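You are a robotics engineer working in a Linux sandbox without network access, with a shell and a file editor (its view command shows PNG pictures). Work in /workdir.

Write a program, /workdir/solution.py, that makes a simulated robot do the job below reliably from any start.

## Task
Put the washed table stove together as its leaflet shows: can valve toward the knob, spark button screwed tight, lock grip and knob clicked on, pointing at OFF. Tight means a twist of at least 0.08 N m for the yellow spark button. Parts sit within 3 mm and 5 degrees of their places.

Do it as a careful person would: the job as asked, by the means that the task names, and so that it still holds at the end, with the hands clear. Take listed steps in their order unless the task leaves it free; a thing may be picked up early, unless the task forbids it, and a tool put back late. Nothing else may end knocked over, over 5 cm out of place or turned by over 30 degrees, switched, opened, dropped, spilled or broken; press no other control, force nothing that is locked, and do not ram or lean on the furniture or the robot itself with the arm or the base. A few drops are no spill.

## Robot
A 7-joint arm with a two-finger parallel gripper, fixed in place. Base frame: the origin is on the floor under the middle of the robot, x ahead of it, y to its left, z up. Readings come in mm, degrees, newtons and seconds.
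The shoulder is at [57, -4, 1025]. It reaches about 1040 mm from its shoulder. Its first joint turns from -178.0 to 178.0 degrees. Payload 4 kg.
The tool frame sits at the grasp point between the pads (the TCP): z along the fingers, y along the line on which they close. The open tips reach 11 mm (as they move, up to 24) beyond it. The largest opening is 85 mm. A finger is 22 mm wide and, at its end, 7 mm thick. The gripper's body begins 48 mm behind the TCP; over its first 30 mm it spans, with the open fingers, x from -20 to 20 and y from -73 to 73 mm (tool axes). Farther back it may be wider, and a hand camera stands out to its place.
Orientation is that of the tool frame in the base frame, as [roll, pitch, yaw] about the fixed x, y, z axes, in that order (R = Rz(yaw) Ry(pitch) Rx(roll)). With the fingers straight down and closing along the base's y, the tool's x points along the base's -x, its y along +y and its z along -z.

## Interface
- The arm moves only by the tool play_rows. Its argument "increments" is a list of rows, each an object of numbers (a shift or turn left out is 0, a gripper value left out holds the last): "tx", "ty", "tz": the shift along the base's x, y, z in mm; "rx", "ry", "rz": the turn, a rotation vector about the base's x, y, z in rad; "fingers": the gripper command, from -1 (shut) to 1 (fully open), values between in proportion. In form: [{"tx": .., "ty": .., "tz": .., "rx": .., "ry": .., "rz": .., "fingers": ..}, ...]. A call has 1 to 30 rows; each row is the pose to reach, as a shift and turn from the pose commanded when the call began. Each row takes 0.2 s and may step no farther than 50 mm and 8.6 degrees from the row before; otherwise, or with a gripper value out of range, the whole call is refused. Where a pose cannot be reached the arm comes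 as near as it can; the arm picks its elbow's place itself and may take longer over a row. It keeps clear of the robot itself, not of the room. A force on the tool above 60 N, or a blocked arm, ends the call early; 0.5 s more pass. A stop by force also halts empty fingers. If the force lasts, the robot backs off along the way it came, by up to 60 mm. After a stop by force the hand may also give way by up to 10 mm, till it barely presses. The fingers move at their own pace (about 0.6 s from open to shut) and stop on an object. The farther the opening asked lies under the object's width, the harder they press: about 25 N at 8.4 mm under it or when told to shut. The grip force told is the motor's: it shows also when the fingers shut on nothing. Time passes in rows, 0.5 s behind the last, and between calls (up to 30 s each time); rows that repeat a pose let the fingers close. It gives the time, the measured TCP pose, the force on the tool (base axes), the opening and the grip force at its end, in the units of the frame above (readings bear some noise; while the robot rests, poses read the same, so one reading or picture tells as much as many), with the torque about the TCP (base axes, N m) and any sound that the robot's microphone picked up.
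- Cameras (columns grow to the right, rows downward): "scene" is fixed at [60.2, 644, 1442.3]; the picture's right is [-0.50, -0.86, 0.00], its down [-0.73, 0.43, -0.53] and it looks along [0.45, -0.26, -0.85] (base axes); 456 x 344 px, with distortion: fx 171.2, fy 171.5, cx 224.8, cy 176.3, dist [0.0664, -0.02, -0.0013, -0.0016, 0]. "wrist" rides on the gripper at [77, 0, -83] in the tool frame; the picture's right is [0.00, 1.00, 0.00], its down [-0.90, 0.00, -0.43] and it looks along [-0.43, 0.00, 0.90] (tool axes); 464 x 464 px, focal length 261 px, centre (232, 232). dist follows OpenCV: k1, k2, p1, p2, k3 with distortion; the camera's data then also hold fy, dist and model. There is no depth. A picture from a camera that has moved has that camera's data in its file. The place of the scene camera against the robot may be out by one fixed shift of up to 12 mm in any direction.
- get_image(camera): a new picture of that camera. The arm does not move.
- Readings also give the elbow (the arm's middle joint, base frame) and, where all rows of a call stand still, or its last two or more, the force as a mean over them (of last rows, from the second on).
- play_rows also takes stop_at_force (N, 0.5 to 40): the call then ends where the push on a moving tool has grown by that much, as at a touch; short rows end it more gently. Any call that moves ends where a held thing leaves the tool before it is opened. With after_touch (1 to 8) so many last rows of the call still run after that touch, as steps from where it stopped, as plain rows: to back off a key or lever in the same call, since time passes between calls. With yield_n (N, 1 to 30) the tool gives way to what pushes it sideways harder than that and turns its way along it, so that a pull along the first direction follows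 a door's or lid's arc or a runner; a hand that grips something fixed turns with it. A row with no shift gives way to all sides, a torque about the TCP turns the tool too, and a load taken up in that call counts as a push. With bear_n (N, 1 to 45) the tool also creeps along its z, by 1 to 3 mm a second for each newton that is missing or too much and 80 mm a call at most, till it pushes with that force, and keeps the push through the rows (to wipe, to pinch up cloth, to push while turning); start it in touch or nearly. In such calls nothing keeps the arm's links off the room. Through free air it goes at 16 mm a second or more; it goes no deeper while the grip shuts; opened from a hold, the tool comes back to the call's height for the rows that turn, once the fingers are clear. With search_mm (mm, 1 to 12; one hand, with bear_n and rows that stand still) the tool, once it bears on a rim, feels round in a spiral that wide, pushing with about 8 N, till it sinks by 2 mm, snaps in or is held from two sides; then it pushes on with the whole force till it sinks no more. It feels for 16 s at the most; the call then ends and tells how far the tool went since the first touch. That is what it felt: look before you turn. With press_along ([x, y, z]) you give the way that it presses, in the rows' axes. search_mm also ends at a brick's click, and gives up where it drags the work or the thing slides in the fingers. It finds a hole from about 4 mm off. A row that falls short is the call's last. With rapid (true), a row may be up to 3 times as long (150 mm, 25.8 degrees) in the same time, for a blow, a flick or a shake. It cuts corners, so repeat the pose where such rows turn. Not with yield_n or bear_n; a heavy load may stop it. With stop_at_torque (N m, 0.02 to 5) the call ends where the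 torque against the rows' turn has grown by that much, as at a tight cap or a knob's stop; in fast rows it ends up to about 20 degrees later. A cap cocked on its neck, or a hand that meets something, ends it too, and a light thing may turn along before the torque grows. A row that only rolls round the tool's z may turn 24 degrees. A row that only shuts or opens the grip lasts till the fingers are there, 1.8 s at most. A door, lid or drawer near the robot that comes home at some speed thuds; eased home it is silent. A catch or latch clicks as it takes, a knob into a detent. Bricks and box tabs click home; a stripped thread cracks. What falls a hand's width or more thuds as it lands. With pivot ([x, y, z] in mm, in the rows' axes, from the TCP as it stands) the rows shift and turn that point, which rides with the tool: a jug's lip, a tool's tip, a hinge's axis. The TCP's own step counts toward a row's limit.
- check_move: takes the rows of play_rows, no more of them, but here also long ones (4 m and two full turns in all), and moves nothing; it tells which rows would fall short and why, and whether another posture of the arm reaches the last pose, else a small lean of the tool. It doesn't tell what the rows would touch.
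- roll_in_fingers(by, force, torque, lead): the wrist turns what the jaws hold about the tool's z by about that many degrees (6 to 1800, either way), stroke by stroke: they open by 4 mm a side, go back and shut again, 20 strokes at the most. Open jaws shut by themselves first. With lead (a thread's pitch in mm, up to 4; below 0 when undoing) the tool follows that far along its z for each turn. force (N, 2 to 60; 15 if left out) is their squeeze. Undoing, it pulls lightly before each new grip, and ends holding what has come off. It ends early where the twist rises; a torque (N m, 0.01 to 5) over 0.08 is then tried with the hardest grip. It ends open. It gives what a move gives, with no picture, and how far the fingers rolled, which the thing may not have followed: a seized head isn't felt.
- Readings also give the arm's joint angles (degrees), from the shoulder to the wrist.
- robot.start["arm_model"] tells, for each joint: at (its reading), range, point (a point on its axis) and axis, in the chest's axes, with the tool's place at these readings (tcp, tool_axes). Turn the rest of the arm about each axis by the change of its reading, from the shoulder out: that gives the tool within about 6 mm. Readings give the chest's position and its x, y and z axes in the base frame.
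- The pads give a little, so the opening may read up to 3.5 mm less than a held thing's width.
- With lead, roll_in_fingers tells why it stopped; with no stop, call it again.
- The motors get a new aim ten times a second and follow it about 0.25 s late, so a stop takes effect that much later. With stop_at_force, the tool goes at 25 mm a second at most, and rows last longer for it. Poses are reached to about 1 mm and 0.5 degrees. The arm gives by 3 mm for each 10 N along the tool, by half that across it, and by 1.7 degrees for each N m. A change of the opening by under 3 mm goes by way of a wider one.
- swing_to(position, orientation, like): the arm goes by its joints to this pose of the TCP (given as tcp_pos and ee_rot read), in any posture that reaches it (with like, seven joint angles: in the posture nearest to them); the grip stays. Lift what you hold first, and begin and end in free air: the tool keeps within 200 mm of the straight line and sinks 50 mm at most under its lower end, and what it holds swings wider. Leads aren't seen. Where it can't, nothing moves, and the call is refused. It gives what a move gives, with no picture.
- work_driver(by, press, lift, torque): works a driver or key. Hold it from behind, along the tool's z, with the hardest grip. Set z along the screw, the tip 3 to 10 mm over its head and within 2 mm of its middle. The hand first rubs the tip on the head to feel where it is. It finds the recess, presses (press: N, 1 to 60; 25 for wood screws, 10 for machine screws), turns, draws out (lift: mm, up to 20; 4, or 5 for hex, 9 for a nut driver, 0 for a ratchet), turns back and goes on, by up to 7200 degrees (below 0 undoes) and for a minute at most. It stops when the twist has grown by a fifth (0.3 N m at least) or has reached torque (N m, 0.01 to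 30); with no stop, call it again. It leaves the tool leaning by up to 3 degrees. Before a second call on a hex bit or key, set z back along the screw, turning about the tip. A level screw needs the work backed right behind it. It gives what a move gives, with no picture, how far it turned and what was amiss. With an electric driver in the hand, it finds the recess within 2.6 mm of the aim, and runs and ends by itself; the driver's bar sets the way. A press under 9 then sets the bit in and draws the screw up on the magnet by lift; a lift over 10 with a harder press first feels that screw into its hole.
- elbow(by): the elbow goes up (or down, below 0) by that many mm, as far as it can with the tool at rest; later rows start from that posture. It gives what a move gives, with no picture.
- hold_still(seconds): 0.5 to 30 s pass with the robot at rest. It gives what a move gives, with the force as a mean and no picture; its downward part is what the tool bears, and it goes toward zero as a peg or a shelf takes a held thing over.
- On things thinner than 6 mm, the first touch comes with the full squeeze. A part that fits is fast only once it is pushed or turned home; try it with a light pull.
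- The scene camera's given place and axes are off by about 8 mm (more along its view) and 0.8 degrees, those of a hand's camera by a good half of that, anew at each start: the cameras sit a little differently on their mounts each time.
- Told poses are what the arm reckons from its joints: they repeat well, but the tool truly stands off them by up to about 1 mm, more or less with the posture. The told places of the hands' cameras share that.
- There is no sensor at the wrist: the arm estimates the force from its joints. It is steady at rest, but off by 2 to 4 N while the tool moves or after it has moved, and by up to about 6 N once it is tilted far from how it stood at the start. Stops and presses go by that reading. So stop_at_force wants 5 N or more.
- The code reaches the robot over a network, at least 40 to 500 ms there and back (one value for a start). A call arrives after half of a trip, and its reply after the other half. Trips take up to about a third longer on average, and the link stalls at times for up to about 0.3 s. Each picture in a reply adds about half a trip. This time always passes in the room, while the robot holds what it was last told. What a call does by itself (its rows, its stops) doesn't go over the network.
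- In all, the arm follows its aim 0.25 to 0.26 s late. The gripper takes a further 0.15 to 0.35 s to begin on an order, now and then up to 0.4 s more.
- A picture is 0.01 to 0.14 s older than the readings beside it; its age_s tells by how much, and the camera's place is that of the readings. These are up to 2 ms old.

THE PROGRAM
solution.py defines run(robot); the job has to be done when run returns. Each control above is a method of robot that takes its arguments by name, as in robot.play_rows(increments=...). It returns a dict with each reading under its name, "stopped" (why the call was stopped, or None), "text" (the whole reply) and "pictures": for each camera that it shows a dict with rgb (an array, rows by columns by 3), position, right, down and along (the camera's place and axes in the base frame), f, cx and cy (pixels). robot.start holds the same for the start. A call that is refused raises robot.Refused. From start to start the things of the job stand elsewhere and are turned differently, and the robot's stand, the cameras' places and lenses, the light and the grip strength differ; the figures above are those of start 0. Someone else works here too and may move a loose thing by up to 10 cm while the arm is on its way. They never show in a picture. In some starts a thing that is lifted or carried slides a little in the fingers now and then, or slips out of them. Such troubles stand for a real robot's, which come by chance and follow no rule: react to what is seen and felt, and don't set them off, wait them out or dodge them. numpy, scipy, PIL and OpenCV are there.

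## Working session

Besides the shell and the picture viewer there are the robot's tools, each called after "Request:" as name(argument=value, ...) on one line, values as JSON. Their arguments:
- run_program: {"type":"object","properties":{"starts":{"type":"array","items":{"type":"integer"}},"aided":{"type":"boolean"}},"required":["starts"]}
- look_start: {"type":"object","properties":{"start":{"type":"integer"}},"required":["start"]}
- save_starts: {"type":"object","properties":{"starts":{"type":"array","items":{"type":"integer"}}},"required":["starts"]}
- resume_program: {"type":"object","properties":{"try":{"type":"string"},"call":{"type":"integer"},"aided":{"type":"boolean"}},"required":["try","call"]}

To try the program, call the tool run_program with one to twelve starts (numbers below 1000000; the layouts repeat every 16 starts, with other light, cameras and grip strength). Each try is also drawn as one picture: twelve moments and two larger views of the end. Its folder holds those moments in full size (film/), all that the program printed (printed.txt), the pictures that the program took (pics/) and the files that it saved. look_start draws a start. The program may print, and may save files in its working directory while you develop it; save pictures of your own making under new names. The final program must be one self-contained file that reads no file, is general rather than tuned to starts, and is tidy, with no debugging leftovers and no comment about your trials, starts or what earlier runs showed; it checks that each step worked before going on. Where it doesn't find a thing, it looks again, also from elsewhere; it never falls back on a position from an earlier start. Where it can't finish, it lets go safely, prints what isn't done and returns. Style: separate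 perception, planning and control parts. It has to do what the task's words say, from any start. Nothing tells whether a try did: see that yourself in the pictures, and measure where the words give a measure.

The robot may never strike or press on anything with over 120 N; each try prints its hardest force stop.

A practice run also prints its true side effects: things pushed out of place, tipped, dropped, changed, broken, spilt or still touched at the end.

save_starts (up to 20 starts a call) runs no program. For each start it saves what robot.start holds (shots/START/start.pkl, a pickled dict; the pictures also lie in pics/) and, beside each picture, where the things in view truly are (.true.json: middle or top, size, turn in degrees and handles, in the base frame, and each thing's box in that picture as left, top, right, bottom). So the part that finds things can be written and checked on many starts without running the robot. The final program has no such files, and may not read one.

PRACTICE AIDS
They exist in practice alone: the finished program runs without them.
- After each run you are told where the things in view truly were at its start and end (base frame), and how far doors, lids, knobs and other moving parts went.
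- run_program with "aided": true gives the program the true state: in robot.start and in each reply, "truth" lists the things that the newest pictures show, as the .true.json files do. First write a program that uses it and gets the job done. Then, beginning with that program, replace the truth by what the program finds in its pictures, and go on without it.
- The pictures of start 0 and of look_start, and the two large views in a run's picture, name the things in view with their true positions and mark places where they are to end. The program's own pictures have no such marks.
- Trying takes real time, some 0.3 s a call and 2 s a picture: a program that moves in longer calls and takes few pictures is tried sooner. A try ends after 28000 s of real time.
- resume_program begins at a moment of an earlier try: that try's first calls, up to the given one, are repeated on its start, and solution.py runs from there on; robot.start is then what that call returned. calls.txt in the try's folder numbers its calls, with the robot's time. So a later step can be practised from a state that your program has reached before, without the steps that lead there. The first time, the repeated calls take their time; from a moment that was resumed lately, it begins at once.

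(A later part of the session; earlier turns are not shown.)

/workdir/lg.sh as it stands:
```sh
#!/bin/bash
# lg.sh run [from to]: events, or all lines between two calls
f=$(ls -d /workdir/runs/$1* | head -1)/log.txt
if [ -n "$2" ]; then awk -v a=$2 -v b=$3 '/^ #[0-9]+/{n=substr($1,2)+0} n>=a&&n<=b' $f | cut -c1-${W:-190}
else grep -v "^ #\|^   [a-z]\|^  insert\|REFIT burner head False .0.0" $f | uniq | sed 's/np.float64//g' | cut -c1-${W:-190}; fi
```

```bash
cd /workdir; W=200 ./lg.sh 020_start54 255 266; echo; W=200 ./lg.sh 020_start52 304 329;
```

```text
 #255 play_6 t=422 z=898.2 F=[ 0.7 -0.1  1.7] w=81.2/0.1 q3=-2 q7=80  
 #256 play_3 t=424 z=898.1 F=[1.4 0.3 1.5] w=85.2/0.1 q3=-2 q7=80  
 #257 pic
   refit stove case True [0.78, 1.0] [-0.0, 0.2, 0.0, 0.0, 0.0, -0.1] err [0.8, 0.7, 3.1] tilt 0.0/0
   sits can cradle True [0.6, 0.7] [1.4, 0.6] [0.6, 0.7] [1.5, 0.7] err [1.3, -0.9, 0.3] tilt 0.0/0
PLAN #257 gas can 4s cost 1.5 grip 0.0 w65/85 lean 70>20 tilt 0>90 drop 11  [268.4, -141.5, 64.8]
 #258 play_19 t=433 z=957.5 F=[-0.2 -0.2  1.7] w=85.2/0.1 q3=24 q7=38  
 #259 swing t=435 z=957.5 F=[ 0.7 -0.5  1.1] w=85.2/0.0 q3=-1 q7=28  
 #260 pic
   refit gas can True [0.68, 1.0] [0.3, -0.2, 0.0, 0.0, 0.0, 0.0] err [0.6, 0.1, -0.1] tilt 0.0/0
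 #261 play_4 t=436 z=895.4 F=[-0.3 -1.8  1.5] w=85.2/0.1 q3=-1 q7=21  
 #262 pic
   refit gas can True [0.63, 1.0] [-0.6, 0.2, 0.0, 0.0, 0.0, 0.0] err [0.3, 0.7, -0.1] tilt 0.0/0
 #263 play_2 t=438 z=890.6 F=[-1.8 -2.   2.1] w=85.2/0.1 q3=-1 q7=21  
 #264 play_20 t=443 z=815.1 F=[-1.2  0.5  3.3] w=85.2/0.0 q3=-1 q7=14 stopped in row 20: the force on the tool changed by as much as was ask 
 #265 play_3 t=444 z=815.1 F=[-0.7  1.1  3.6] w=85.2/0.2 q3=-1 q7=14  
gas can: the fingers did not get hold of it
  LET_GO #265
 #266 play_3 t=445 z=815.2 F=[-0.8  1.5  3.9] w=85.2/0.0 q3=-1 q7=14  

 #304 play_6 t=551 z=909.5 F=[-0.3 -3.  -1.7] w=17.2/0.1 q3=-0 q7=-90  
 #305 play_3 t=554 z=909.2 F=[-0.4 -2.8 -1.6] w=85.2/0.0 q3=-0 q7=-90  
 #306 pic
   refit stove case True [0.68, 1.0] [-0.0, 0.2, 0.0, 0.0, 0.0, 0.1] err [-0.2, 0.5, 2.0] tilt 0.0/0
   sits can cradle True [0.67, 1.0] [1.2, 0.3] [0.7, 1.0] [1.4, 0.5] err [-0.7, 2.0, -0.8] tilt 0.0/0
PLAN #306 gas can 4s cost 0.9 grip 0.0 w65/85 lean 70>20 tilt 0>90 drop 11  [188.7, -177.8, 64.8]
 #307 play_30 t=564 z=946.1 F=[-0.2 -2.6 -1.5] w=85.2/0.0 q3=-4 q7=15  
 #308 play_9 t=567 z=955.8 F=[-0.1 -2.5 -0.1] w=85.2/0.1 q3=-7 q7=37  
 #309 pic
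   refit gas can True [0.6, 1.0] [2.4, 0.1, 0.0, 0.0, 0.0, 0.0] err [0.9, -1.5, -1.2] tilt 0.0/0
 #310 play_4 t=568 z=894.4 F=[-0.7 -3.8  0.7] w=85.2/0.0 q3=-6 q7=31  
 #311 pic
   REFIT gas can False [0.45, 1.0] [-1.6, -0.4, 0.0, 0.0, 0.0, 0.0] err [0.9, -1.5, -1.2] tilt 0.0/0
gas can: it is not where it was
  LET_GO #311
 #312 play_3 t=570 z=894.7 F=[-0.4 -3.9  0.7] w=85.2/0.2 q3=-6 q7=31  
 #313 play_4 t=571 z=910.2 F=[-1.7 -4.4 -1.2] w=85.2/0.0 q3=-6 q7=32  
 #314 play_3 t=572 z=955.7 F=[-1.5 -3.7 -1.2] w=85.2/0.0 q3=-7 q7=37  
  REVIEW #314
 #315 play_23 t=578 z=937.0 F=[ 1.8 -3.4 -0.8] w=85.2/0.1 q3=-3 q7=-37  
 #316 pic
 #317 play_7 t=580 z=953.4 F=[ 0.  -2.  -1.1] w=85.2/0.0 q3=-14 q7=-8  
 #318 pic
 #319 play_7 t=582 z=938.1 F=[ 1.8 -1.6  0.3] w=85.2/0.1 q3=-25 q7=23  
 #320 swing t=584 z=938.1 F=[ 0.4 -1.1  0.4] w=85.2/0.0 q3=-0 q7=36  
 #321 pic
   refit stove case True [0.6, 1.0] [0.1, 0.0, 0.0, 0.0, 0.0, 0.1] err [-0.1, 0.4, 2.0] tilt 0.0/0
   RECOVER gas can 0.78 1s seats 1 [(0.78, 0), (0.78, 0), (0.78, 0), (0.77, 0), (0.76, 0), (0.31, 8)] at [188.5, -178.4, 66.1] err [-0.9, -0.0, 0.2] tilt 0.1/0
   refit spark button True [0.58, 1.0] [0.3, -0.2, 0.0, 0.0, 0.0, 0.0] err [0.1, -0.7, -0.4] tilt 0.0/0
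   refit gas can True [0.78, 1.0] [0.0, -0.0, 0.0, 0.0, 0.0, 0.0] err [-0.9, -0.0, 0.2] tilt 0.1/0
PLAN #321 gas can 3s cost 0.9 grip 0.0 w65/85 lean 70>20 tilt 0>90 drop 11  [188.5, -178.4, 66.1]
 #322 play_27 t=595 z=957.2 F=[-0.8 -4.  -0.6] w=85.2/0.1 q3=11 q7=46  
 #323 pic
   refit gas can True [0.7, 1.0] [0.2, 0.3, 0.0, 0.0, 0.0, 0.0] err [-0.7, 0.3, 0.2] tilt 0.1/0
 #324 play_4 t=597 z=896.1 F=[ 0.6 -4.   2. ] w=85.2/0.1 q3=10 q7=41  
 #325 pic
   refit gas can True [0.72, 1.0] [0.0, -0.1, 0.0, 0.0, 0.0, 0.0] err [-0.7, 0.2, 0.2] tilt 0.1/0
 #326 play_2 t=598 z=890.0 F=[-0.1 -3.1  2.8] w=85.2/0.1 q3=10 q7=41  
 #327 play_19 t=603 z=815.8 F=[-2.8 -1.9 -0.2] w=85.2/0.1 q3=10 q7=36 stopped in row 19: the force on the tool changed by as much as was ask 
 #328 play_3 t=604 z=816.2 F=[-2.6 -3.1  0.9] w=85.2/0.0 q3=10 q7=36  
gas can: the fingers did not get hold of it
  LET_GO #328
 #329 play_3 t=605 z=816.1 F=[-2.7 -4.1  0.6] w=85.2/0.0 q3=10 q7=36  
```

```bash
cd /workdir; cat src/c_see.py
```

```text
# ======================================================================================
# Perception
# ======================================================================================

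HUES = {"red": (358, 12, 0.42), "orange": (22, 11, 0.38), "yellow": (47, 13, 0.35), "green": (135, 40, 0.3),
        "blue": (216, 18, 0.5)}


def ramp(value, zero, one):
    return np.clip((value - zero) / (one - zero), 0, 1)


class View:
    """One picture, with the pose and the opening that the hand had when it was taken."""

    def __init__(self, picture, tool, opening):
        self.colour = np.asarray(picture["rgb"], np.float32)
        if "dist" in picture:
            lens = np.array([[picture["f"], 0, picture["cx"]], [0, picture["f"], picture["cy"]], [0, 0, 1]])
            self.colour = cv2.undistort(self.colour, lens, np.array(picture["dist"]))
        self.told = np.eye(4)
        self.told[:3] = np.c_[picture["right"], picture["down"], picture["along"], picture["position"]]
        self.told[:3, :3] = Rotation.from_matrix(self.told[:3, :3]).as_matrix()
        self.focal, self.centre = picture["f"], np.array([picture["cx"], picture["cy"]]) - 0.5
        self.tool, self.hand, self.camera = tool, hand_shape(opening), self.told
        self.load, self.cache = [], {}

    def pixels(self, points):
        """Where points, given in the camera's frame, show."""
        return points[..., :2] / np.maximum(points[..., 2:], 1.0) * self.focal + self.centre

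    def inside(self, pixels, border=3):
        size = np.array(self.colour.shape[1::-1])
        return ((pixels > border) & (pixels < size - 1 - border)).all(axis=-1)

    def project(self, points):
        return self.pixels(carry(inverse(self.camera), points))

    def silhouette(self, shape, pose):
        mask = np.zeros(self.colour.shape[:2], np.uint8)
        for corners in shape.corners:
            ahead = carry(inverse(self.camera) @ pose, corners)
            if ahead[:, 2].max() > 15:
                ahead[:, 2] = np.maximum(ahead[:, 2], 15)
                cv2.fillConvexPoly(mask, cv2.convexHull(np.rint(self.pixels(ahead)).astype(np.int32)), 1)
        return mask

    def open_area(self):
        """The pixels that show neither the hand nor its load."""
        if "open" not in self.cache:
            masks = [self.silhouette(shape, pose) for shape, pose in [(self.hand, self.tool)] + self.load]
            self.cache["open"] = 1 - cv2.dilate(np.max(masks, axis=0), np.ones((11, 11), np.uint8))
        return self.cache["open"].astype(np.float32)

    def tint(self, name):
        """For each pixel, from 0 to 1, how well it has the colour, whatever the cast of the picture."""
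        if "hsv" not in self.cache:
            colour, gain = cv2.GaussianBlur(self.colour, (0, 0), 0.6), np.ones(3, np.float32)
            some = colour[::4, ::4].reshape(-1, 3)
            for widest in (0.3, 0.12):
                top = (some * gain).max(axis=1)
                greys = some[(np.ptp(some * gain, axis=1) < widest * top) & (top > 50) & (top < 240)]
                if len(greys) > 200:
                    gain = np.median(greys.mean(axis=1, keepdims=True) / greys, axis=0)
            hue, saturation, value = cv2.split(cv2.cvtColor(np.minimum(colour * gain, 255), cv2.COLOR_RGB2HSV))
            self.cache["hsv"] = hue, saturation * value / (value + 8), value
        if name not in self.cache:
            hue, saturation, value = self.cache["hsv"]
            if name == "black":
                tint = ramp(value, 95, 65) * ramp(saturation, 0.45, 0.3)
            elif name == "grey":
                tint = ramp(value, 45, 65) * ramp(saturation, 0.26, 0.16)
            else:
                middle, width, least = HUES[name]
                tint = ramp(np.abs(wrap(hue - middle)), width + 4, width - 2) * ramp(saturation, least - 0.1, least)
            self.cache[name] = tint.astype(np.float32)
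        return self.cache[name]

    def bare(self):
        """The pixels that are pale and smooth like a bare table."""
        self.tint("grey")
        _, saturation, value = self.cache["hsv"]
        value = cv2.GaussianBlur(value, (0, 0), 1.0)
        smooth = cv2.morphologyEx(value, cv2.MORPH_GRADIENT, np.ones((3, 3))) < 9 + 0.04 * value
        return cv2.erode(np.float32(smooth & (saturation < 0.45) & (value > 55)), np.ones((7, 7)))


def sample(image, pixels):
    pixels = pixels.astype(np.float32)
    return cv2.remap(image, pixels[..., 0], pixels[..., 1], cv2.INTER_LINEAR, borderMode=cv2.BORDER_REPLICATE)


class Trace:
    """The visible edges of a shape laid over a picture, with the picture's contrast across each of them."""
    STEP = 0.5

    def __init__(self, view, camera, shape, pose, hiders, reach):
        self.view, self.reach = view, reach
        seen = inverse(camera) @ pose
        eye = inverse(seen)[:3, 3]
        points, tangents = shape.edges_from(eye)
        ahead = carry(seen, points)
        pixels = view.pixels(ahead)
        along = view.pixels(carry(seen, points + tangents)) - pixels
        keep = view.inside(pixels) & (ahead[:, 2] > 30)
        keep &= np.linalg.norm(along, axis=1) * ahead[:, 2] > 0.25 * view.focal
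        keep[keep] = ~shape.hides(eye, points[keep])
        for other, place, grown in [(view.hand, view.tool, 2.5)] + [(s, p, 1.0) for s, p in hiders]:
            back = inverse(place)
            keep[keep] = ~other.hides(carry(back, camera[:3, 3]), carry(back @ pose, points[keep]), grown)
        self.keep, self.points, self.tangents, self.pixels = keep, points[keep], tangents[keep], pixels[keep]
        self.pixel_steps = ahead[keep, 2, None, None] / view.focal * seen[:2, :3]
        self.slack = np.maximum(0.8, 0.6 * view.focal / ahead[keep, 2])
        along = unit(along[keep])
        self.normals = np.c_[-along[:, 1], along[:, 0]]
        self.steps = np.arange(-reach, reach + 0.1, self.STEP)
        self.contrast = self.slope = np.zeros((len(self.points), len(self.steps)), np.float32)
        if len(self.points):
            self.measure(along)

    def measure(self, along):
        wide = np.arange(-self.reach - 0.5, self.reach + 0.6, self.STEP)
        line = self.pixels[:, None] + wide[None, :, None] * self.normals[:, None]
        colour = sum(sample(self.view.colour, line + k * along[:, None]) for k in (-1.5, -0.5, 0.5, 1.5)) / 4
        self.contrast = np.linalg.norm(colour[:, 2:] - colour[:, :-2], axis=2) / np.sqrt(3)
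        self.slope = np.linalg.norm(colour[:, 2:] ** 2 - colour[:, :-2] ** 2, axis=2)

    def offsets(self, seen, points=None):
        """How far each edge point moves across its edge if the shape is seen at another pose."""
        pixels = self.view.pixels(carry(seen, self.points if points is None else points))
        return ((pixels - self.pixels) * self.normals).sum(axis=1)

    def best_shift(self):
        """The offsets of the edge points under the shift in the picture that lays them best on its edges."""
        span = np.arange(1 - self.reach, self.reach - 0.9, self.STEP if self.reach < 10 else 1.0)
        shifts = np.stack(np.meshgrid(span, span), axis=-1).reshape(-1, 2)
        shifts = shifts[np.linalg.norm(shifts, axis=1) <= self.reach - 1]
        offsets = self.normals @ shifts.T
        columns = np.rint((offsets + self.reach) / self.STEP).astype(int)
        score = np.take_along_axis(self.contrast / (self.contrast + 12), columns, axis=1).sum(axis=0)
        return offsets[:, np.argmax(score * (1 - 0.1 * (shifts ** 2).sum(axis=1) / self.reach ** 2))]

    def peaks(self, expected, blur):
        """For each edge point the likeliest edge of the picture near its expected offset, and a weight."""
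        c, rows = self.contrast, np.arange(len(self.contrast))
        peak = (c[:, 1:-1] >= c[:, :-2]) & (c[:, 1:-1] > c[:, 2:])
        strength = peak * c[:, 1:-1] ** 2 / (c[:, 1:-1] ** 2 + 6.0 ** 2)
        best = np.argmax(strength * np.exp(-0.5 * ((self.steps[1:-1] - expected[:, None]) / blur) ** 2), axis=1)
        left, middle, right = (self.slope[rows, best + k] for k in range(3))
        fine = np.clip(0.5 * (right - left) / np.maximum(2 * middle - left - right, 1e-3), -1.0, 1.0)
        return self.steps[best + 1] + fine * self.STEP, strength[rows, best]

    def imprint(self):
        """A shape of the edge points that the picture bears out, each moved to just where it shows them."""
        offsets, strength = self.peaks(np.zeros(len(self.points)), 1.5)
        points = self.points + np.einsum("n,ni,nij->nj", offsets, self.normals, self.pixel_steps)
        shape, clear = Shape(), (strength > 0.4) & (np.abs(offsets) < 2.8)
        shape.points, shape.tangents = points[clear], self.tangents[clear]
        return shape


def fit_edges(sights, place, spread, reach, guess=None):
    """Finds the numbers, each with its expected spread, that lay shapes on the edges in pictures.

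    sights lists (view, shape, hiders); place(numbers) gives (camera, pose of the shape) for each of them;
    reach is how many pixels the first guess may be off. Returns the numbers, their covariance and, for
    each sight, how many edge points are in view and how many of them lie on an edge.
    """
    spread = np.asarray(spread, float)
    numbers, free = np.zeros(len(spread)) if guess is None else np.array(guess), np.flatnonzero(spread)
    for blur in (None, 1.5, 0.8)[0 if reach else 1:]:
        traces = [Trace(view, camera, shape, pose, hiders, 3.5 if blur else reach + 2)
                  for (view, shape, hiders), (camera, pose) in zip(sights, place(numbers))]
        slopes = np.array([np.concatenate([trace.offsets(inverse(camera) @ pose) for trace, (camera, pose)
                                           in zip(traces, place(numbers + 0.01 * step))]) / 0.01
                           for step in np.eye(len(spread))[free]]).T
        cuts = np.cumsum([len(trace.points) for trace in traces])[:-1]
        expected = np.zeros(len(slopes)) if blur else np.concatenate([trace.best_shift() for trace in traces])
        width = blur or 2.0
        for _ in range(5):
            found = [trace.peaks(part, width) for trace, part in zip(traces, np.split(expected, cuts))]
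            offsets, strength = (np.concatenate(column) for column in zip(*found))
            weight = strength / (1 + ((offsets - expected) / (0.7 * width)) ** 2) ** 2
            covariance = np.linalg.inv(slopes.T @ (slopes * weight[:, None]) + np.diag(spread[free] ** -2))
            step = covariance @ (slopes.T @ (weight * offsets) - numbers[free] / spread[free] ** 2)
            expected = slopes @ step
        numbers[free] += step
    slack = np.concatenate([trace.slack for trace in traces])
    on_edge = np.split(strength * (np.abs(offsets - expected) < slack), cuts)
    return numbers, covariance, np.array([(len(part), part.sum()) for part in on_edge])
```

```bash
cd /workdir; sed -n 215,573p src/d_find.py
```

```text
                                   lambda numbers: [(view.camera, moved(numbers)) for view in views], spread, reach)
    return moved(numbers), likeness(kind, moved(numbers), views, hiders, counts)


def pointed(pose, views):
    """The pose of the knob, turned so that its x lies along the white pointer."""
    spokes = np.stack([circle(radius, 18.5, 120) for radius in (6, 8, 10, 12, 14)])
    light = sum(sample(view.colour.min(axis=2), view.project(carry(pose, spokes))).mean(axis=0) for view in views)
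    ridge = light - np.maximum(np.roll(light, 9), np.roll(light, -9))
    return pose @ turn(z=3.0 * ndimage.uniform_filter1d(ridge, 5, mode="wrap").argmax())


def misturned(kind, pose, views):
    return kind is KNOB and tilt_of(pose) < 50 and angle_between(pose, pointed(pose, views)) > 20


def best_views(views, point, count):
    """The views that show this point largest."""
    showing = []
    for view in views:
        pixel = view.project(point)
        if view.inside(pixel, 8) and view.open_area()[int(pixel[1]), int(pixel[0])]:
            showing.append((np.linalg.norm(view.camera[:3, 3] - point), len(showing), view))
    return [view for _, _, view in sorted(showing)[:count]]


def reddest_place(view):
    """The place on the table over which the view shows the most red within the size of the stove, or None."""
    chart = Chart([view], shift(z=TABLE_GUESS + DECK), 1100, 1100)
    red = cv2.blur(chart.tint("red", 0), (60, 60))
    row, column = np.unravel_index(red.argmax(), red.shape)
    return carry(chart.corner, [column * chart.CELL, row * chart.CELL, -DECK]) if red.max() > 0.12 else None


def find_case(view, near):
    """The pose of the stove's case in one view, on a table of only roughly known height, or None."""
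    chart = Chart([view], shift(*near), 270, 270)
    found = [pair for level in range(-30, 31, 15) for pair in chart.search(CASE, shift(z=level), 1)]
    for _, rough in sorted(found, key=lambda pair: -pair[0])[:3]:
        fits = [settle(CASE, rough @ flat(0, 0, z, yaw), [view], [], 6, (6, 6, 10, 0.6, 0.6, 2))
                for z in (-7, 0, 7) for yaw in (-1, 0, 1)]
        pose, like = max(fits, key=lambda fit: fit[1].strict)
        if like.strict > 0.55:
            return pose
    return None


def calibrate(views, case):
    """The camera's true place against its told one and the pose of the case, or None if the views disagree."""
    spread = [15, 15, 15, 0, 0, 2, 4, 4, 8, 0.6, 0.6, 0.6] + [0.3] * 3 * len(views)
    numbers, case = np.zeros(len(spread)), flat(*case[:3, 3], yaw_of(case))
    for count in range(1, len(views) + 1):
        def place(numbers):
            mount, pose = twist(numbers[6:12]), case @ twist(numbers[:6])
            return [(shift(*numbers[12 + 3 * k:15 + 3 * k]) @ view.told @ mount, pose)
                    for k, view in enumerate(views[:count])]

        for reach in (18, 4):
            numbers, _, counts = fit_edges([(view, CASE.shape, []) for view in views[:count]], place, spread, reach, numbers)
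    if (counts[:, 1] < 0.5 * counts[:, 0]).any():
        return None
    return twist(numbers[6:12]), case @ twist(numbers[:6])


def reconcile(views):
    """The told place of the camera on the tool, and the fixed shift by which the tool's readings stand off it."""
    terms = np.concatenate([np.c_[view.tool[:3, :3], np.eye(3)] for view in views] + [0.5 * np.eye(6)[3:]])
    ways = np.concatenate([view.told[:3, 3] - view.tool[:3, 3] for view in views] + [np.zeros(3)])
    numbers = np.linalg.lstsq(terms, ways, rcond=None)[0]
    camera = shift(*numbers[:3])
    camera[:3, :3] = Rotation.from_matrix([view.tool[:3, :3].T @ view.told[:3, :3] for view in views]).mean().as_matrix()
    return camera, shift(*numbers[3:])


class Thing:
    """A thing on the table. home is where it was first seen, and seat the place that it is fitted into."""

    def __init__(self, kind, pose, lost=False):
        self.kind, self.pose, self.lost = kind, pose, lost
        self.home, self.seat, self.doubted = None if lost else pose, None, False

    @property
    def middle(self):
        return carry(self.pose, self.kind.middle)


def apart(shape, points, pose, things):
    """How far a shape, with these points on it, keeps from the things."""
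    least, placed = 50.0, carry(pose, points)
    for thing in things:
        near = placed[np.linalg.norm(placed - thing.middle, axis=1) < thing.kind.radius + least]
        if len(near):
            least = min(least, thing.kind.shape.distance(carry(inverse(thing.pose), near)).min(),
                        shape.distance(carry(inverse(pose) @ thing.pose, thing.kind.shape.points)).min())
    return least


class Load:
    """A thing in the hand: its pose in the tool frame, followed from the picture taken as it was gripped."""
    CREEP, SLIDE = (0.1, 0.03, 0.1, 0.05, 0.2, 0.05, 0.4), (0.6, 0.3, 4, 0.5, 4, 0.5, 0.4)

    def __init__(self, thing, touch, view):
        self.thing, self.touch = thing, touch
        self.held = self.gripped = inverse(view.tool) @ thing.pose
        self.imprint = Trace(view, view.camera, thing.kind.shape, thing.pose, [], 3.5).imprint()
        self.half_width = np.abs(carry(self.held, thing.kind.corners)[:, 1]).max()

    def fit(self, held, view, hiders, reach, spread, slide=0, swing=0):
        """Fits a slide (z is down) and a swing about the pads; returns how well the view bears it out, and the pose.

        The last number widens the thing: a bright background eats into its outline, which would pass for distance.
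        """
        pivot = shift(*self.touch) @ turn(y=np.degrees(np.arctan2(-view.tool[2, 0], -view.tool[2, 2])))

        def moved(numbers):
            return pivot @ twist(numbers[:6]) @ inverse(pivot) @ held

        def shown(numbers):
            return view.tool @ np.diag([1, 1 + numbers[6] / self.half_width, 1, 1]) @ moved(numbers)

        numbers = fit_edges([(view, self.imprint, hiders)], lambda numbers: [(view.camera, shown(numbers))], spread, reach,
                            np.array([0, 0, slide, 0, swing, 0, 0], float))[0]
        trace = Trace(view, view.camera, self.imprint, shown(numbers), hiders, 3.5)
        offsets, strength = trace.peaks(np.zeros(len(trace.points)), 1.0)
        telling = 0.1 + trace.normals[:, 1] ** 2
        like = telling @ (strength * np.exp(-(offsets / 1.5) ** 2)) / (telling.sum() + 3)
        return like - 0.015 * np.hypot(min(numbers[2], numbers[2] / 8), numbers[4] / 2), moved(numbers)

    def follow(self, view, hiders):
        like, held = max((self.fit(pose, view, hiders, 0, self.CREEP) for pose in (self.held, self.gripped)),
                         key=lambda fit: fit[0])
        starts = [(6, 0, 0), (25, 0, 0)] + [(4, slide, swing) for slide in (0, 4, 8) for swing in (-8, -4, 0, 4, 8)]
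        far_like, far = max((self.fit(self.held, view, hiders, reach, self.SLIDE, slide, swing)
                             for reach, slide, swing in starts), key=lambda fit: fit[0])
        if far_like > max(like + 0.12, 0.3):
            self.held = far
        elif like > 0.25:
            self.held = held


class World:
    """Where the stove and the parts are, and what else stands on the table."""
    SLICE, SPAN = 45.0, 140.0

    def __init__(self, mount, case):
        self.mount, self.case, self.things = mount, Thing(CASE, case), []
        self.table, self.load, self.phantoms = case[2, 3], None, []
        self.corner, self.room, self.ground = np.eye(4), None, None

    def adopt(self, view):
        view.camera = view.told @ self.mount
        view.load = [(self.load.thing.kind.shape, view.tool @ self.load.held)] if self.load else []
        return view

    def all_but(self, *things):
        things += (self.load.thing,) if self.load else ()
        return [thing for thing in [self.case] + self.things if thing not in things and not thing.lost]

    def riders(self, thing):
        return [other for other in self.things if other.seat] if thing is self.case else []

    def near(self, point, distance, *without):
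        return [thing for thing in self.all_but(*without)
                if np.linalg.norm((thing.middle - point)[:2]) < thing.kind.radius + distance]

    def hiders(self, point, *without):
        return [(thing.kind.shape, thing.pose) for thing in self.near(point, 170, *without)]

    def on_table(self, x, y, yaw=0.0):
        return flat(x, y, self.table, yaw)

    def place(self, thing, pose):
        """Notes the new pose of a thing; what is fitted to the case goes with the case."""
        for rider in self.riders(thing):
            rider.pose = pose @ inverse(thing.pose) @ rider.pose
        thing.pose = pose

    def taken(self, kind, pose, *without):
        """Whether another thing is already where this one would be."""
        inner = carry(pose, kind.filling)
        return any((shape.distance(carry(inverse(place), inner)) < 1.0).mean() > 0.15
                   for shape, place in self.hiders(carry(pose, kind.middle), *without))

    def candidates(self, kind, chart, rests, count, *without):
        """Places where the chart and its views bear out this kind of thing, as (merit, pose)."""
        found = sorted((pair for rest in rests for pair in chart.search(kind, rest, count)), key=lambda pair: -pair[0])
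        for score, pose in found[:2 * count]:
            views = best_views(chart.views, carry(pose, kind.middle), 4)
            if score > 0.12 and views and not self.taken(kind, pose, *without):
                hiders = self.hiders(pose[:3, 3], *without)
                if kind is KNOB and tilt_of(pose) < 10:
                    pose = pointed(settle(kind, pose, views, hiders, 3)[0], views)
                pose, like = settle(kind, pose, views, hiders, 3)
                if like.strict > FAINT and score * like.strict > kind.merit:
                    yield score * like.strict, pose

    def missing(self):
        return [kind for kind, count in LOOSE.items() if sum(thing.kind is kind for thing in self.things) < count]

    def take_stock(self, views):
        """Finds the things that are still missing, the clearest first."""
        chart = Chart(views, self.case.pose @ shift(50, -50), 640, 360)
        found = [(merit, kind, pose) for kind in self.missing()
                 for merit, pose in self.candidates(kind, chart, kind.usual_rests, LOOSE[kind] + 3)]
        for _, kind, pose in sorted(found, key=lambda entry: -entry[0]):
            if kind in self.missing() and not self.taken(kind, pose):
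                self.things.append(Thing(kind, pose))

    def shown(self, thing, view, step=(0, 0, 0)):
        """How many edge points of a thing the view should show, or would after this step of the hand."""
        back = shift(*np.negative(step))
        hiders = [(shape, back @ pose) for shape, pose in self.hiders(thing.middle, thing)] + view.load
        return len(Trace(view, view.camera, thing.kind.shape, back @ thing.pose, hiders, 1).points)

    def in_sight(self, thing, views):
        """Whether the views should show enough of a thing to tell if it is there."""
        enough = min(0.12 * len(thing.kind.shape.points), 100)
        return sum(self.shown(thing, view) for view in views) > enough * len(views)

    def refit(self, thing, views, reach=8, spread=(4, 4, 0, 0, 0, 4), trust=1.0):
        """Follows a thing that is about where it was; returns whether the views show it there."""
        pose, like = settle(thing.kind, thing.pose, views, self.hiders(thing.middle, thing), reach, spread)
        if like.mild < 0.45 or misturned(thing.kind, pose, views):
            return False
        self.place(thing, blend(thing.pose, pose, trust))
        return True

    def seen_through(self, thing, pose, views):
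        """Whether the views show the edges that a thing at this pose would hide."""
        hiders, on_edge = self.hiders(carry(pose, thing.kind.middle), thing), []
        for view, (shape, place) in itertools.product(views, hiders):
            trace = Trace(view, view.camera, shape, place, [other for other in hiders if other[1] is not place], 3.5)
            offsets, strength = trace.peaks(np.zeros(len(trace.points)), 0.8)
            back = inverse(pose)
            hidden = thing.kind.shape.hides(carry(back, view.camera[:3, 3]), carry(back @ place, trace.points), -1.0)
            on_edge.extend((strength * (np.abs(offsets) < trace.slack))[hidden])
        return np.sum(on_edge) > 0.42 * (len(on_edge) + 5)

    def sits(self, thing, seat, views):
        """Whether the views show a thing in its seat, rather than nowhere or askew."""
        hiders = self.hiders(seat[:3, 3], thing)
        snug, askew = (settle(thing.kind, seat, views, hiders, 6, spread) for spread in (SNUG, ASKEW))
        pose, like = askew if askew[1].edges > snug[1].edges + 0.1 else snug
        if (like.mild < 0.45 or not thing.kind.fits(pose, seat) or misturned(thing.kind, pose, views)
                or like.edges < 0.7 and self.seen_through(thing, pose, views)):
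            return False
        thing.pose = pose
        return True

    def recover_case(self, views):
        """Searches for the stove round where it was; returns whether it is found."""
        chart = Chart(views, self.on_table(*self.case.middle[:2]), 130 + CASE.radius, 130 + CASE.radius)
        found = list(self.candidates(CASE, chart, CASE.rests, 4, self.case, *self.riders(self.case)))
        if found:
            self.place(self.case, max(found, key=lambda pair: pair[0])[1])
        return bool(found)

    def rested(self, kind, pose):
        """The pose laid exactly into a rest on the table that it is near, or None."""
        for rest in kind.rests:
            error, middle = pose @ inverse(rest), carry(rest, kind.middle)
            x, y, z = carry(pose, kind.middle)
            if tilt_of(error) < 3 + 200 / kind.radius and abs(z - self.table - middle[2]) < 3.5:
                return self.on_table(x, y, yaw_of(error)) @ shift(*-middle[:2]) @ rest
        return None

    def doubt(self, thing, pose):
        """How unlikely it is that a thing lies so: afloat, sunk into something, upside down, or where none was felt."""
        kind, middle = thing.kind, carry(pose, thing.kind.middle)
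        height = carry(pose, kind.corners)[:, 2].min() - self.table
        afloat = min(height, apart(kind.shape, kind.skin, pose, self.all_but(thing)))
        return (np.clip(0.04 * (afloat - 2.5), 0, 0.3) + max(0, -0.07 * (height + 1.2)) + 0.04 * (tilt_of(pose) > 130)
                + self.taken(kind, pose, thing) + sum(0.1 * (np.linalg.norm(middle - at) < 15) for at in self.phantoms))

    def examine(self, thing, pose, views):
        """Fits a thing freely near a rough pose; returns how well the views bear it out, and its pose."""
        kind, hiders = thing.kind, self.hiders(carry(pose, thing.kind.middle), thing)
        for reach in (6, 3):
            pose, like = settle(kind, pose, views, hiders, reach, (4, 4, 4) + (200 / kind.radius,) * 3)
        if kind.round and tilt_of(pose) > 1:
            pose = pose @ turn(z=np.degrees(np.arctan2(-pose[2, 1], -pose[2, 0])))
        if (rested := self.rested(kind, pose)) is not None:
            rested, rested_like = settle(kind, rested, views, hiders, 3)
            if rested_like.edges > like.edges - 0.06:
                return rested_like.strict + 0.06 - self.doubt(thing, rested), rested
        return like.strict - self.doubt(thing, pose), pose

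    def recover(self, thing, views, point, seats):
        """Searches round a point for a thing that may lie in any way, or in a seat; returns how clearly it shows."""
        def empty_seat(like, pose):
            return (FAINT < like < 0.75 and any(kind.astray(pose, seat)[0] < 10 for seat in seats)
                    and self.seen_through(thing, pose, views))

        kind, near = thing.kind, self.near(point, self.SPAN + 60, thing)
        height = max([carry(other.pose, other.kind.corners)[:, 2].max() - self.table for other in near] + [0])
        volume = Volume(kind, views, [(other.kind.shape, other.pose) for other in near], np.r_[point[:2], self.table],
                        self.SPAN, min(height, 100) + kind.radius + 10)
        step, tried = np.degrees(2.4 * volume.cell / kind.radius), []
        fits = [(0.0, thing.pose), self.examine(thing, thing.pose, views)]
        for seat in seats:
            pose, like = settle(kind, seat, views, self.hiders(seat[:3, 3], thing), 3, SNUG)
            fits.append((like.strict + (0.08 if gap(thing.pose, seat) < 10 else -0.08), pose))
        for least, most in ((0, 20), (20, 50)):
            found = sorted(map(volume.search, kind.attitudes(step, least, most)), key=lambda pair: -pair[0])
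            fresh = (pose for score, pose in found[:300] if score > 0.8 * found[0][0]
                     and all(max(np.divide(kind.astray(pose, other), (8, 16))) > 1 for other in tried)
                     and not self.taken(kind, pose, thing))
            for pose in itertools.islice(fresh, 12):
                tried.append(pose)
                fits.append(self.examine(thing, pose, views))
            fits += [self.examine(thing, pose, views) for _, pose in heapq.nlargest(2, fits, key=lambda fit: fit[0])]
            like, pose = next(fit for fit in sorted(fits, key=lambda fit: -fit[0]) if not empty_seat(*fit))
            if like > CLEAR:
                break
        thing.lost = like <= FAINT
        if not thing.lost:
            thing.pose = pointed(pose, views) if kind is KNOB and tilt_of(pose) < 50 else pose
        return like

    def map_obstacles(self, views):
        """Marks, slice by slice above the table, what no view shows as bare table or as a known thing."""
        chart = Chart(views, self.case.pose @ shift(50, -50), 700, 450)
        bare = [view.bare() for view in views]
        known = [np.maximum(mask, cv2.dilate(np.float32(np.max([view.silhouette(thing.kind.shape, thing.pose)
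                 for thing in self.all_but()], axis=0)), np.ones((15, 15)))) for view, mask in zip(views, bare)]

        def share(masks, height):
            level = int(height / chart.LAYER)
            weights = chart.weights(level)
            seen = sum(weights)
            return sum(chart.warp(view, mask, level, 1) * weight
                       for view, mask, weight in zip(views, masks, weights)) / (seen + 1e-6), seen > 0.2

        labels = ndimage.label(ndimage.binary_opening(share(known, 0)[0] > 0.5, iterations=3))[0]
        large = np.flatnonzero(np.bincount(labels.ravel())[1:] * chart.CELL ** 2 > 250 ** 2) + 1
        filled = np.zeros(labels.shape, np.uint8)
        if len(large):
            cv2.fillConvexPoly(filled, cv2.convexHull(np.argwhere(np.isin(labels, large))[:, ::-1].astype(np.int32)), 1)
        filled, slices = filled > 0, []
        for height in self.SLICE * np.arange(1, 4):
            free, seen = share(known, height)
            filled = filled & (free < 0.25) & (seen | bool(slices))
            solid = ndimage.binary_opening(ndimage.binary_closing(filled, iterations=2), iterations=4)
            solid[0, 0] = True
            slices.append((ndimage.distance_transform_edt(~solid) - ndimage.distance_transform_edt(solid)) * chart.CELL)
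        self.corner, self.room = chart.corner, np.array(slices)
        self.ground = ConvexHull(np.concatenate([carry(thing.pose, thing.kind.corners)[:, :2]
                                                 for thing in self.all_but()])).equations

    def over_table(self, point, margin):
        """Whether a point is, by this margin, within the outline of where the things first stood."""
        return (self.ground @ [*point[:2], 1]).max() < -margin

    def room_for(self, points):
        """How far the points keep from the obstacles; below zero if they reach into one."""
        x, y, z = carry(inverse(self.corner), points).T
        index = np.array([z / self.SLICE - 1, y / Chart.CELL, x / Chart.CELL]).astype(int)
        index = np.clip(index, 0, np.array(self.room.shape)[:, None] - 1)
        return np.maximum(self.room[tuple(index)], z - 200).min()
```

```bash
cd /workdir; W=175 ./lg.sh 020_start55 250 300 | grep -v "pic$" | cut -c1-175;  echo; W=175 ./lg.sh 020_start55 335 366 | grep -v "pic$\|play_" 
```

```text
 #250 play_4 t=447 z=866.2 F=[-0.3 -0.5 -0.7] w=16.0/0.1 q3=-12 q7=102  
 #251 play_3 t=448 z=911.4 F=[-0.7 -1.6 -1.5] w=16.0/0.0 q3=-13 q7=105  
 #252 play_3 t=450 z=911.6 F=[-1.3 -2.4 -1.2] w=85.2/0.1 q3=-13 q7=105  
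   refit stove case True [0.76, 1.0] [-0.1, -0.3, 0.0, 0.0, 0.0, 0.1] err [-0.4, -0.9, 2.7] tilt 0.0/0
   sits pot support True [0.63, 1.0] [0.4, 0.5] [0.67, 1.0] [0.7, 1.2] err [0.6, -0.8, -0.7] tilt 0.1/0
PLAN #253 pot support 1s cost 0.9 grip 0.1 w11.5/29.5 lean 15>15 tilt 0>0 drop 0  [34.4, -249.7, 24.0]
 #254 play_12 t=454 z=897.7 F=[-1.  -0.4 -0.5] w=30.0/0.0 q3=-24 q7=80  
 #255 swing t=456 z=897.9 F=[-2.  -1.1 -1. ] w=30.0/0.1 q3=1 q7=94  
   refit pot support True [0.53, 1.0] [-0.1, -1.5, 0.0, 0.0, 0.0, 0.1] err [0.5, -0.1, -0.2] tilt 0.0/0
 #257 play_4 t=457 z=825.3 F=[-1.9 -1.3 -0.1] w=30.0/0.1 q3=-1 q7=101  
   refit pot support True [0.55, 1.0] [-0.2, 0.0, 0.0, 0.0, 0.0, -0.3] err [0.6, -0.2, -0.2] tilt 0.0/0
 #259 play_2 t=458 z=820.4 F=[-1.  -0.8 -0.8] w=30.0/0.1 q3=-2 q7=101  
 #260 play_8 t=460 z=791.0 F=[-0.5 -0.1 -1.3] w=30.0/0.1 q3=-4 q7=104  
 #261 play_3 t=462 z=791.1 F=[-0.1  0.3 -0.4] w=12.0/28.6 q3=-4 q7=104  
   refit pot support True [0.51, 1.0] [-0.1, -0.0, 0.0, -0.0, -0.0, -0.0] err [-0.3, -0.3, -0.2] tilt 0.0/0
 #263 play_4 t=463 z=806.0 F=[-1.   0.2 -2.1] w=12.0/9.3 q3=-3 q7=102  
 #264 play_2 t=464 z=816.6 F=[-1.3 -0.7 -2. ] w=12.0/29.6 q3=-2 q7=101  
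 #265 play_14 t=468 z=893.8 F=[ 0.4 -1.1 -0.6] w=12.0/29.3 q3=-6 q7=111  
   SLID n=19 0.09/0.45 [0.1, -0.1, 2.0] 2.8deg over seat [-0.5, 0.1, 38.9] err [-1.6, -0.1, 16.4] tilt 2.8/2
   refit stove case True [0.86, 1.0] [-0.3, 0.5, 0.0, 0.0, 0.0, 0.0] err [-0.4, -0.9, 2.7] tilt 0.0/0
   refit stove case True [0.86, 1.0] [-0.3, 0.5, 0.0, 0.0, 0.0, 0.0] err [-0.1, -0.4, 2.7] tilt 0.0/0
   refit drip pan True [0.92, 1.0] [-0.1, -0.0, -0.0, 0.0, -0.0, -0.1] err [-0.1, -0.4, -0.2] tilt 0.1/0
 #267 play_2 t=469 z=883.7 F=[-3.1 -1.8  3.8] w=12.0/29.0 q3=-5 q7=110  
   SLID n=19 0.30/0.47 [0.3, -0.0, 3.0] 4.1deg over seat [-2.2, 0.6, 25.7] err [-3.2, -0.1, 13.2] tilt 4.6/5
   refit stove case True [0.76, 1.0] [0.0, 0.3, 0.0, 0.0, 0.0, -0.0] err [-0.4, -0.9, 2.7] tilt 0.0/0
   refit stove case True [0.82, 1.0] [-0.1, 0.4, 0.0, 0.0, 0.0, 0.0] err [-0.1, -0.5, 2.7] tilt 0.0/0
   refit drip pan True [0.91, 1.0] [-0.1, 0.0, -0.0, 0.0, -0.0, -0.1] err [-0.1, -0.5, -0.2] tilt 0.1/0
 #269 play_2 t=470 z=882.3 F=[-5.4 -4.1 17.3] w=12.0/29.0 q3=-1 q7=110  
 #270 play_19 t=472 z=882.8 F=[-1.2 -0.4  0.1] w=12.0/28.9 q3=-1 q7=109 stopped in row 6: the force on the tool changed by as much as was aske 
   SLID n=19 0.20/0.44 [1.2, -0.1, 4.1] 6.8deg over seat [-1.2, 2.6, 21.9] err [-4.2, 0.9, 9.4] tilt 6.5/5
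 #272 play_4 t=474 z=881.1 F=[-4.5 -0.9  5.8] w=12.0/28.8 q3=1 q7=106  
 #273 play_16 t=475 z=881.8 F=[-0.7 -1.6 -0.3] w=12.0/28.9 q3=1 q7=106 stopped in row 5: the force on the tool changed by as much as was aske 
   SLID n=19 0.22/0.50 [1.7, 0.1, 6.1] 6.0deg over seat [-0.8, 1.5, 15.8] err [-6.8, 0.8, 3.3] tilt 6.0/11
 #275 play_5 t=477 z=880.9 F=[-1.6 -1.1 -0.3] w=12.0/28.9 q3=4 q7=103  
 #276 play_12 t=479 z=880.4 F=[-2.9 -1.2  1.1] w=12.0/28.6 q3=4 q7=103 stopped in row 5: the force on the tool changed by as much as was aske 
   SLID n=19 0.36/0.65 [2.3, -0.0, 9.0] 3.8deg over seat [-3.3, 0.5, 6.1] err [-8.3, 0.8, -6.4] tilt 4.2/16
 #278 play_5 t=480 z=889.7 F=[-1.1 -1.  -1.3] w=12.0/28.6 q3=5 q7=100  
 #279 play_13 t=482 z=887.0 F=[-2.  -1.6  0.8] w=12.0/28.5 q3=5 q7=100 stopped in row 7: the force on the tool changed by as much as was aske 
   held n=19 0.56/0.68 [-0.0, 0.0, -0.0] 0.0deg over seat [-0.1, 1.5, 13.5] err [-8.0, 0.8, -7.0] tilt 0.3/20
 #281 play_4 t=484 z=889.5 F=[-0.4 -0.5 -1.2] w=12.0/29.1 q3=5 q7=100  
 #282 play_13 t=486 z=886.5 F=[-1.4  0.1  0. ] w=12.0/28.9 q3=5 q7=101 stopped in row 8: the force on the tool changed by as much as was aske 
   SLID n=19 0.53/0.70 [0.5, 0.1, 0.3] 0.9deg over seat [-0.9, -0.6, 12.5] err [-7.8, 0.7, -8.0] tilt 1.4/19
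  INSERT pot support False 14 calls
pot support: it has slid in the fingers
  LET_GO #283
 #284 play_4 t=488 z=901.6 F=[-0.8 -1.4 -2.2] w=12.0/29.1 q3=4 q7=101  
 #285 play_2 t=489 z=915.2 F=[-1.4 -0.7 -2.6] w=12.0/28.7 q3=4 q7=101  
 #286 play_28 t=495 z=836.3 F=[-0.9 -0.8 -3.1] w=12.0/29.3 q3=35 q7=-48  
 #287 swing t=497 z=835.8 F=[-1.  -2.6 -1.1] w=12.0/29.0 q3=18 q7=-58  
 #288 swing t=498 z=836.0 F=[-0.5 -2.1 -1.4] w=12.0/28.4 q3=-0 q7=-69  
   SLID n=19 0.13/0.31 [-8.8, -0.0, -11.9] 13.8deg over seat [-162.0, -112.2, -24.2] err [1.1, -1.0, 5.2] tilt 13.8/21
 #290 play_3 t=500 z=815.3 F=[-0.8 -0.7 -2.2] w=12.0/28.4 q3=9 q7=-82  
   held n=19 0.41/0.40 [-0.0, 0.0, -0.0] 0.0deg over seat [-155.3, -112.4, -49.0] err [-0.2, -1.1, 5.4] tilt 0.6/8
 #292 play_2 t=501 z=811.3 F=[-2.3 -2.1  6.5] w=12.0/28.0 q3=9 q7=-83  
 #293 play_8 t=503 z=810.1 F=[-0.6 -1.6 -1. ] w=12.0/29.2 q3=9 q7=-82 stopped in row 6: the force on the tool changed by as much as was aske 
   SLID n=19 0.09/0.46 [0.5, 0.0, 1.6] 1.7deg over seat [-156.2, -110.0, -55.5] err [-1.1, 0.2, 4.0] tilt 1.7/4
  insert pot support True 2 calls
 #295 play_3 t=504 z=810.2 F=[-0.3 -1.4 -1. ] w=16.0/0.1 q3=9 q7=-82  
 #296 play_4 t=506 z=825.3 F=[ 0.2 -0.3 -0.6] w=16.0/0.1 q3=9 q7=-82  
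 #297 play_5 t=507 z=909.7 F=[-3.1 -0.9 -1.2] w=16.0/0.1 q3=9 q7=-82  
 #298 play_3 t=509 z=909.6 F=[-3.4 -1.4 -1.1] w=84.8/0.0 q3=9 q7=-82  
 #299 play_3 t=510 z=909.6 F=[-3.4 -1.  -1.1] w=84.8/0.1 q3=9 q7=-82  
 #300 play_4 t=512 z=925.4 F=[ 0.5 -0.3 -2. ] w=84.8/0.1 q3=9 q7=-82  

   refit pot support True [0.85, 1.0] [-0.4, 0.2, 0.0, 0.0, 0.0, 0.2] err [-0.6, -0.3, -0.2] tilt 0.0/0
   refit pot support True [0.58, 1.0] [0.6, 0.3, 0.0, 0.0, 0.0, -0.0] err [-0.9, -0.9, -0.2] tilt 0.0/0
   refit pot support True [0.52, 1.0] [-0.1, 0.0, -0.0, -0.0, -0.0, -0.0] err [-1.8, -0.9, -0.2] tilt 0.0/0
 #345 swing t=584 z=894.1 F=[-1.3 -0.3 -2.1] w=12.0/29.0 q3=-1 q7=26  
   SLID n=49 0.26/0.60 [-1.6, -0.1, 12.1] 6.6deg over seat [-1.5, 0.8, 28.3] err [-0.8, -0.1, 0.6] tilt 6.3/7
   refit stove case True [0.59, 1.0] [-0.4, 0.1, 0.0, 0.0, 0.0, 0.1] err [0.3, -0.9, 2.7] tilt 0.0/0
   refit stove case True [0.59, 1.0] [-0.4, 0.1, 0.0, 0.0, 0.0, 0.1] err [0.0, -0.6, 2.7] tilt 0.0/0
   refit drip pan True [0.86, 1.0] [0.5, 0.1, 0.0, -0.0, 0.0, 0.2] err [-0.7, 0.2, -0.2] tilt 0.1/0
   held n=49 0.58/0.59 [0.0, -0.0, 0.0] 0.0deg over seat [0.7, 0.2, 24.4] err [-0.5, -0.6, 0.7] tilt 0.2/1
   refit stove case True [0.55, 1.0] [-0.4, 0.1, 0.0, 0.0, 0.0, 0.1] err [0.3, -0.9, 2.7] tilt 0.0/0
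   refit stove case True [0.59, 1.0] [-0.4, 0.1, 0.0, 0.0, 0.0, 0.1] err [0.1, -0.5, 2.7] tilt 0.0/0
   refit drip pan True [0.88, 1.0] [0.4, 0.1, 0.0, -0.0, 0.0, 0.2] err [-0.5, 0.1, -0.2] tilt 0.1/0
   held n=49 0.65/0.64 [0.0, 0.0, 0.0] 0.0deg over seat [-0.2, 1.0, 11.9] err [-0.1, -0.9, 0.2] tilt 0.2/1
   held n=49 0.58/0.59 [0.0, 0.0, 0.0] 0.0deg over seat [-0.7, -0.6, 12.5] err [-0.6, -0.5, 0.8] tilt 0.0/1
   held n=49 0.71/0.73 [-0.0, -0.0, 0.0] 0.0deg over seat [-0.0, 2.0, 12.9] err [-1.0, -0.8, 0.2] tilt 0.6/1
   held n=49 0.60/0.64 [0.0, -0.0, 0.0] 0.0deg over seat [1.9, 0.8, 13.1] err [-0.0, -0.0, 0.4] tilt 0.0/1
   held n=49 0.66/0.69 [0.0, -0.0, 0.0] 0.0deg over seat [-1.1, 1.1, 12.9] err [-0.1, -0.7, 0.2] tilt 0.4/1
  INSERT pot support False 14 calls
pot support: it has slid in the fingers
  LET_GO #363
```

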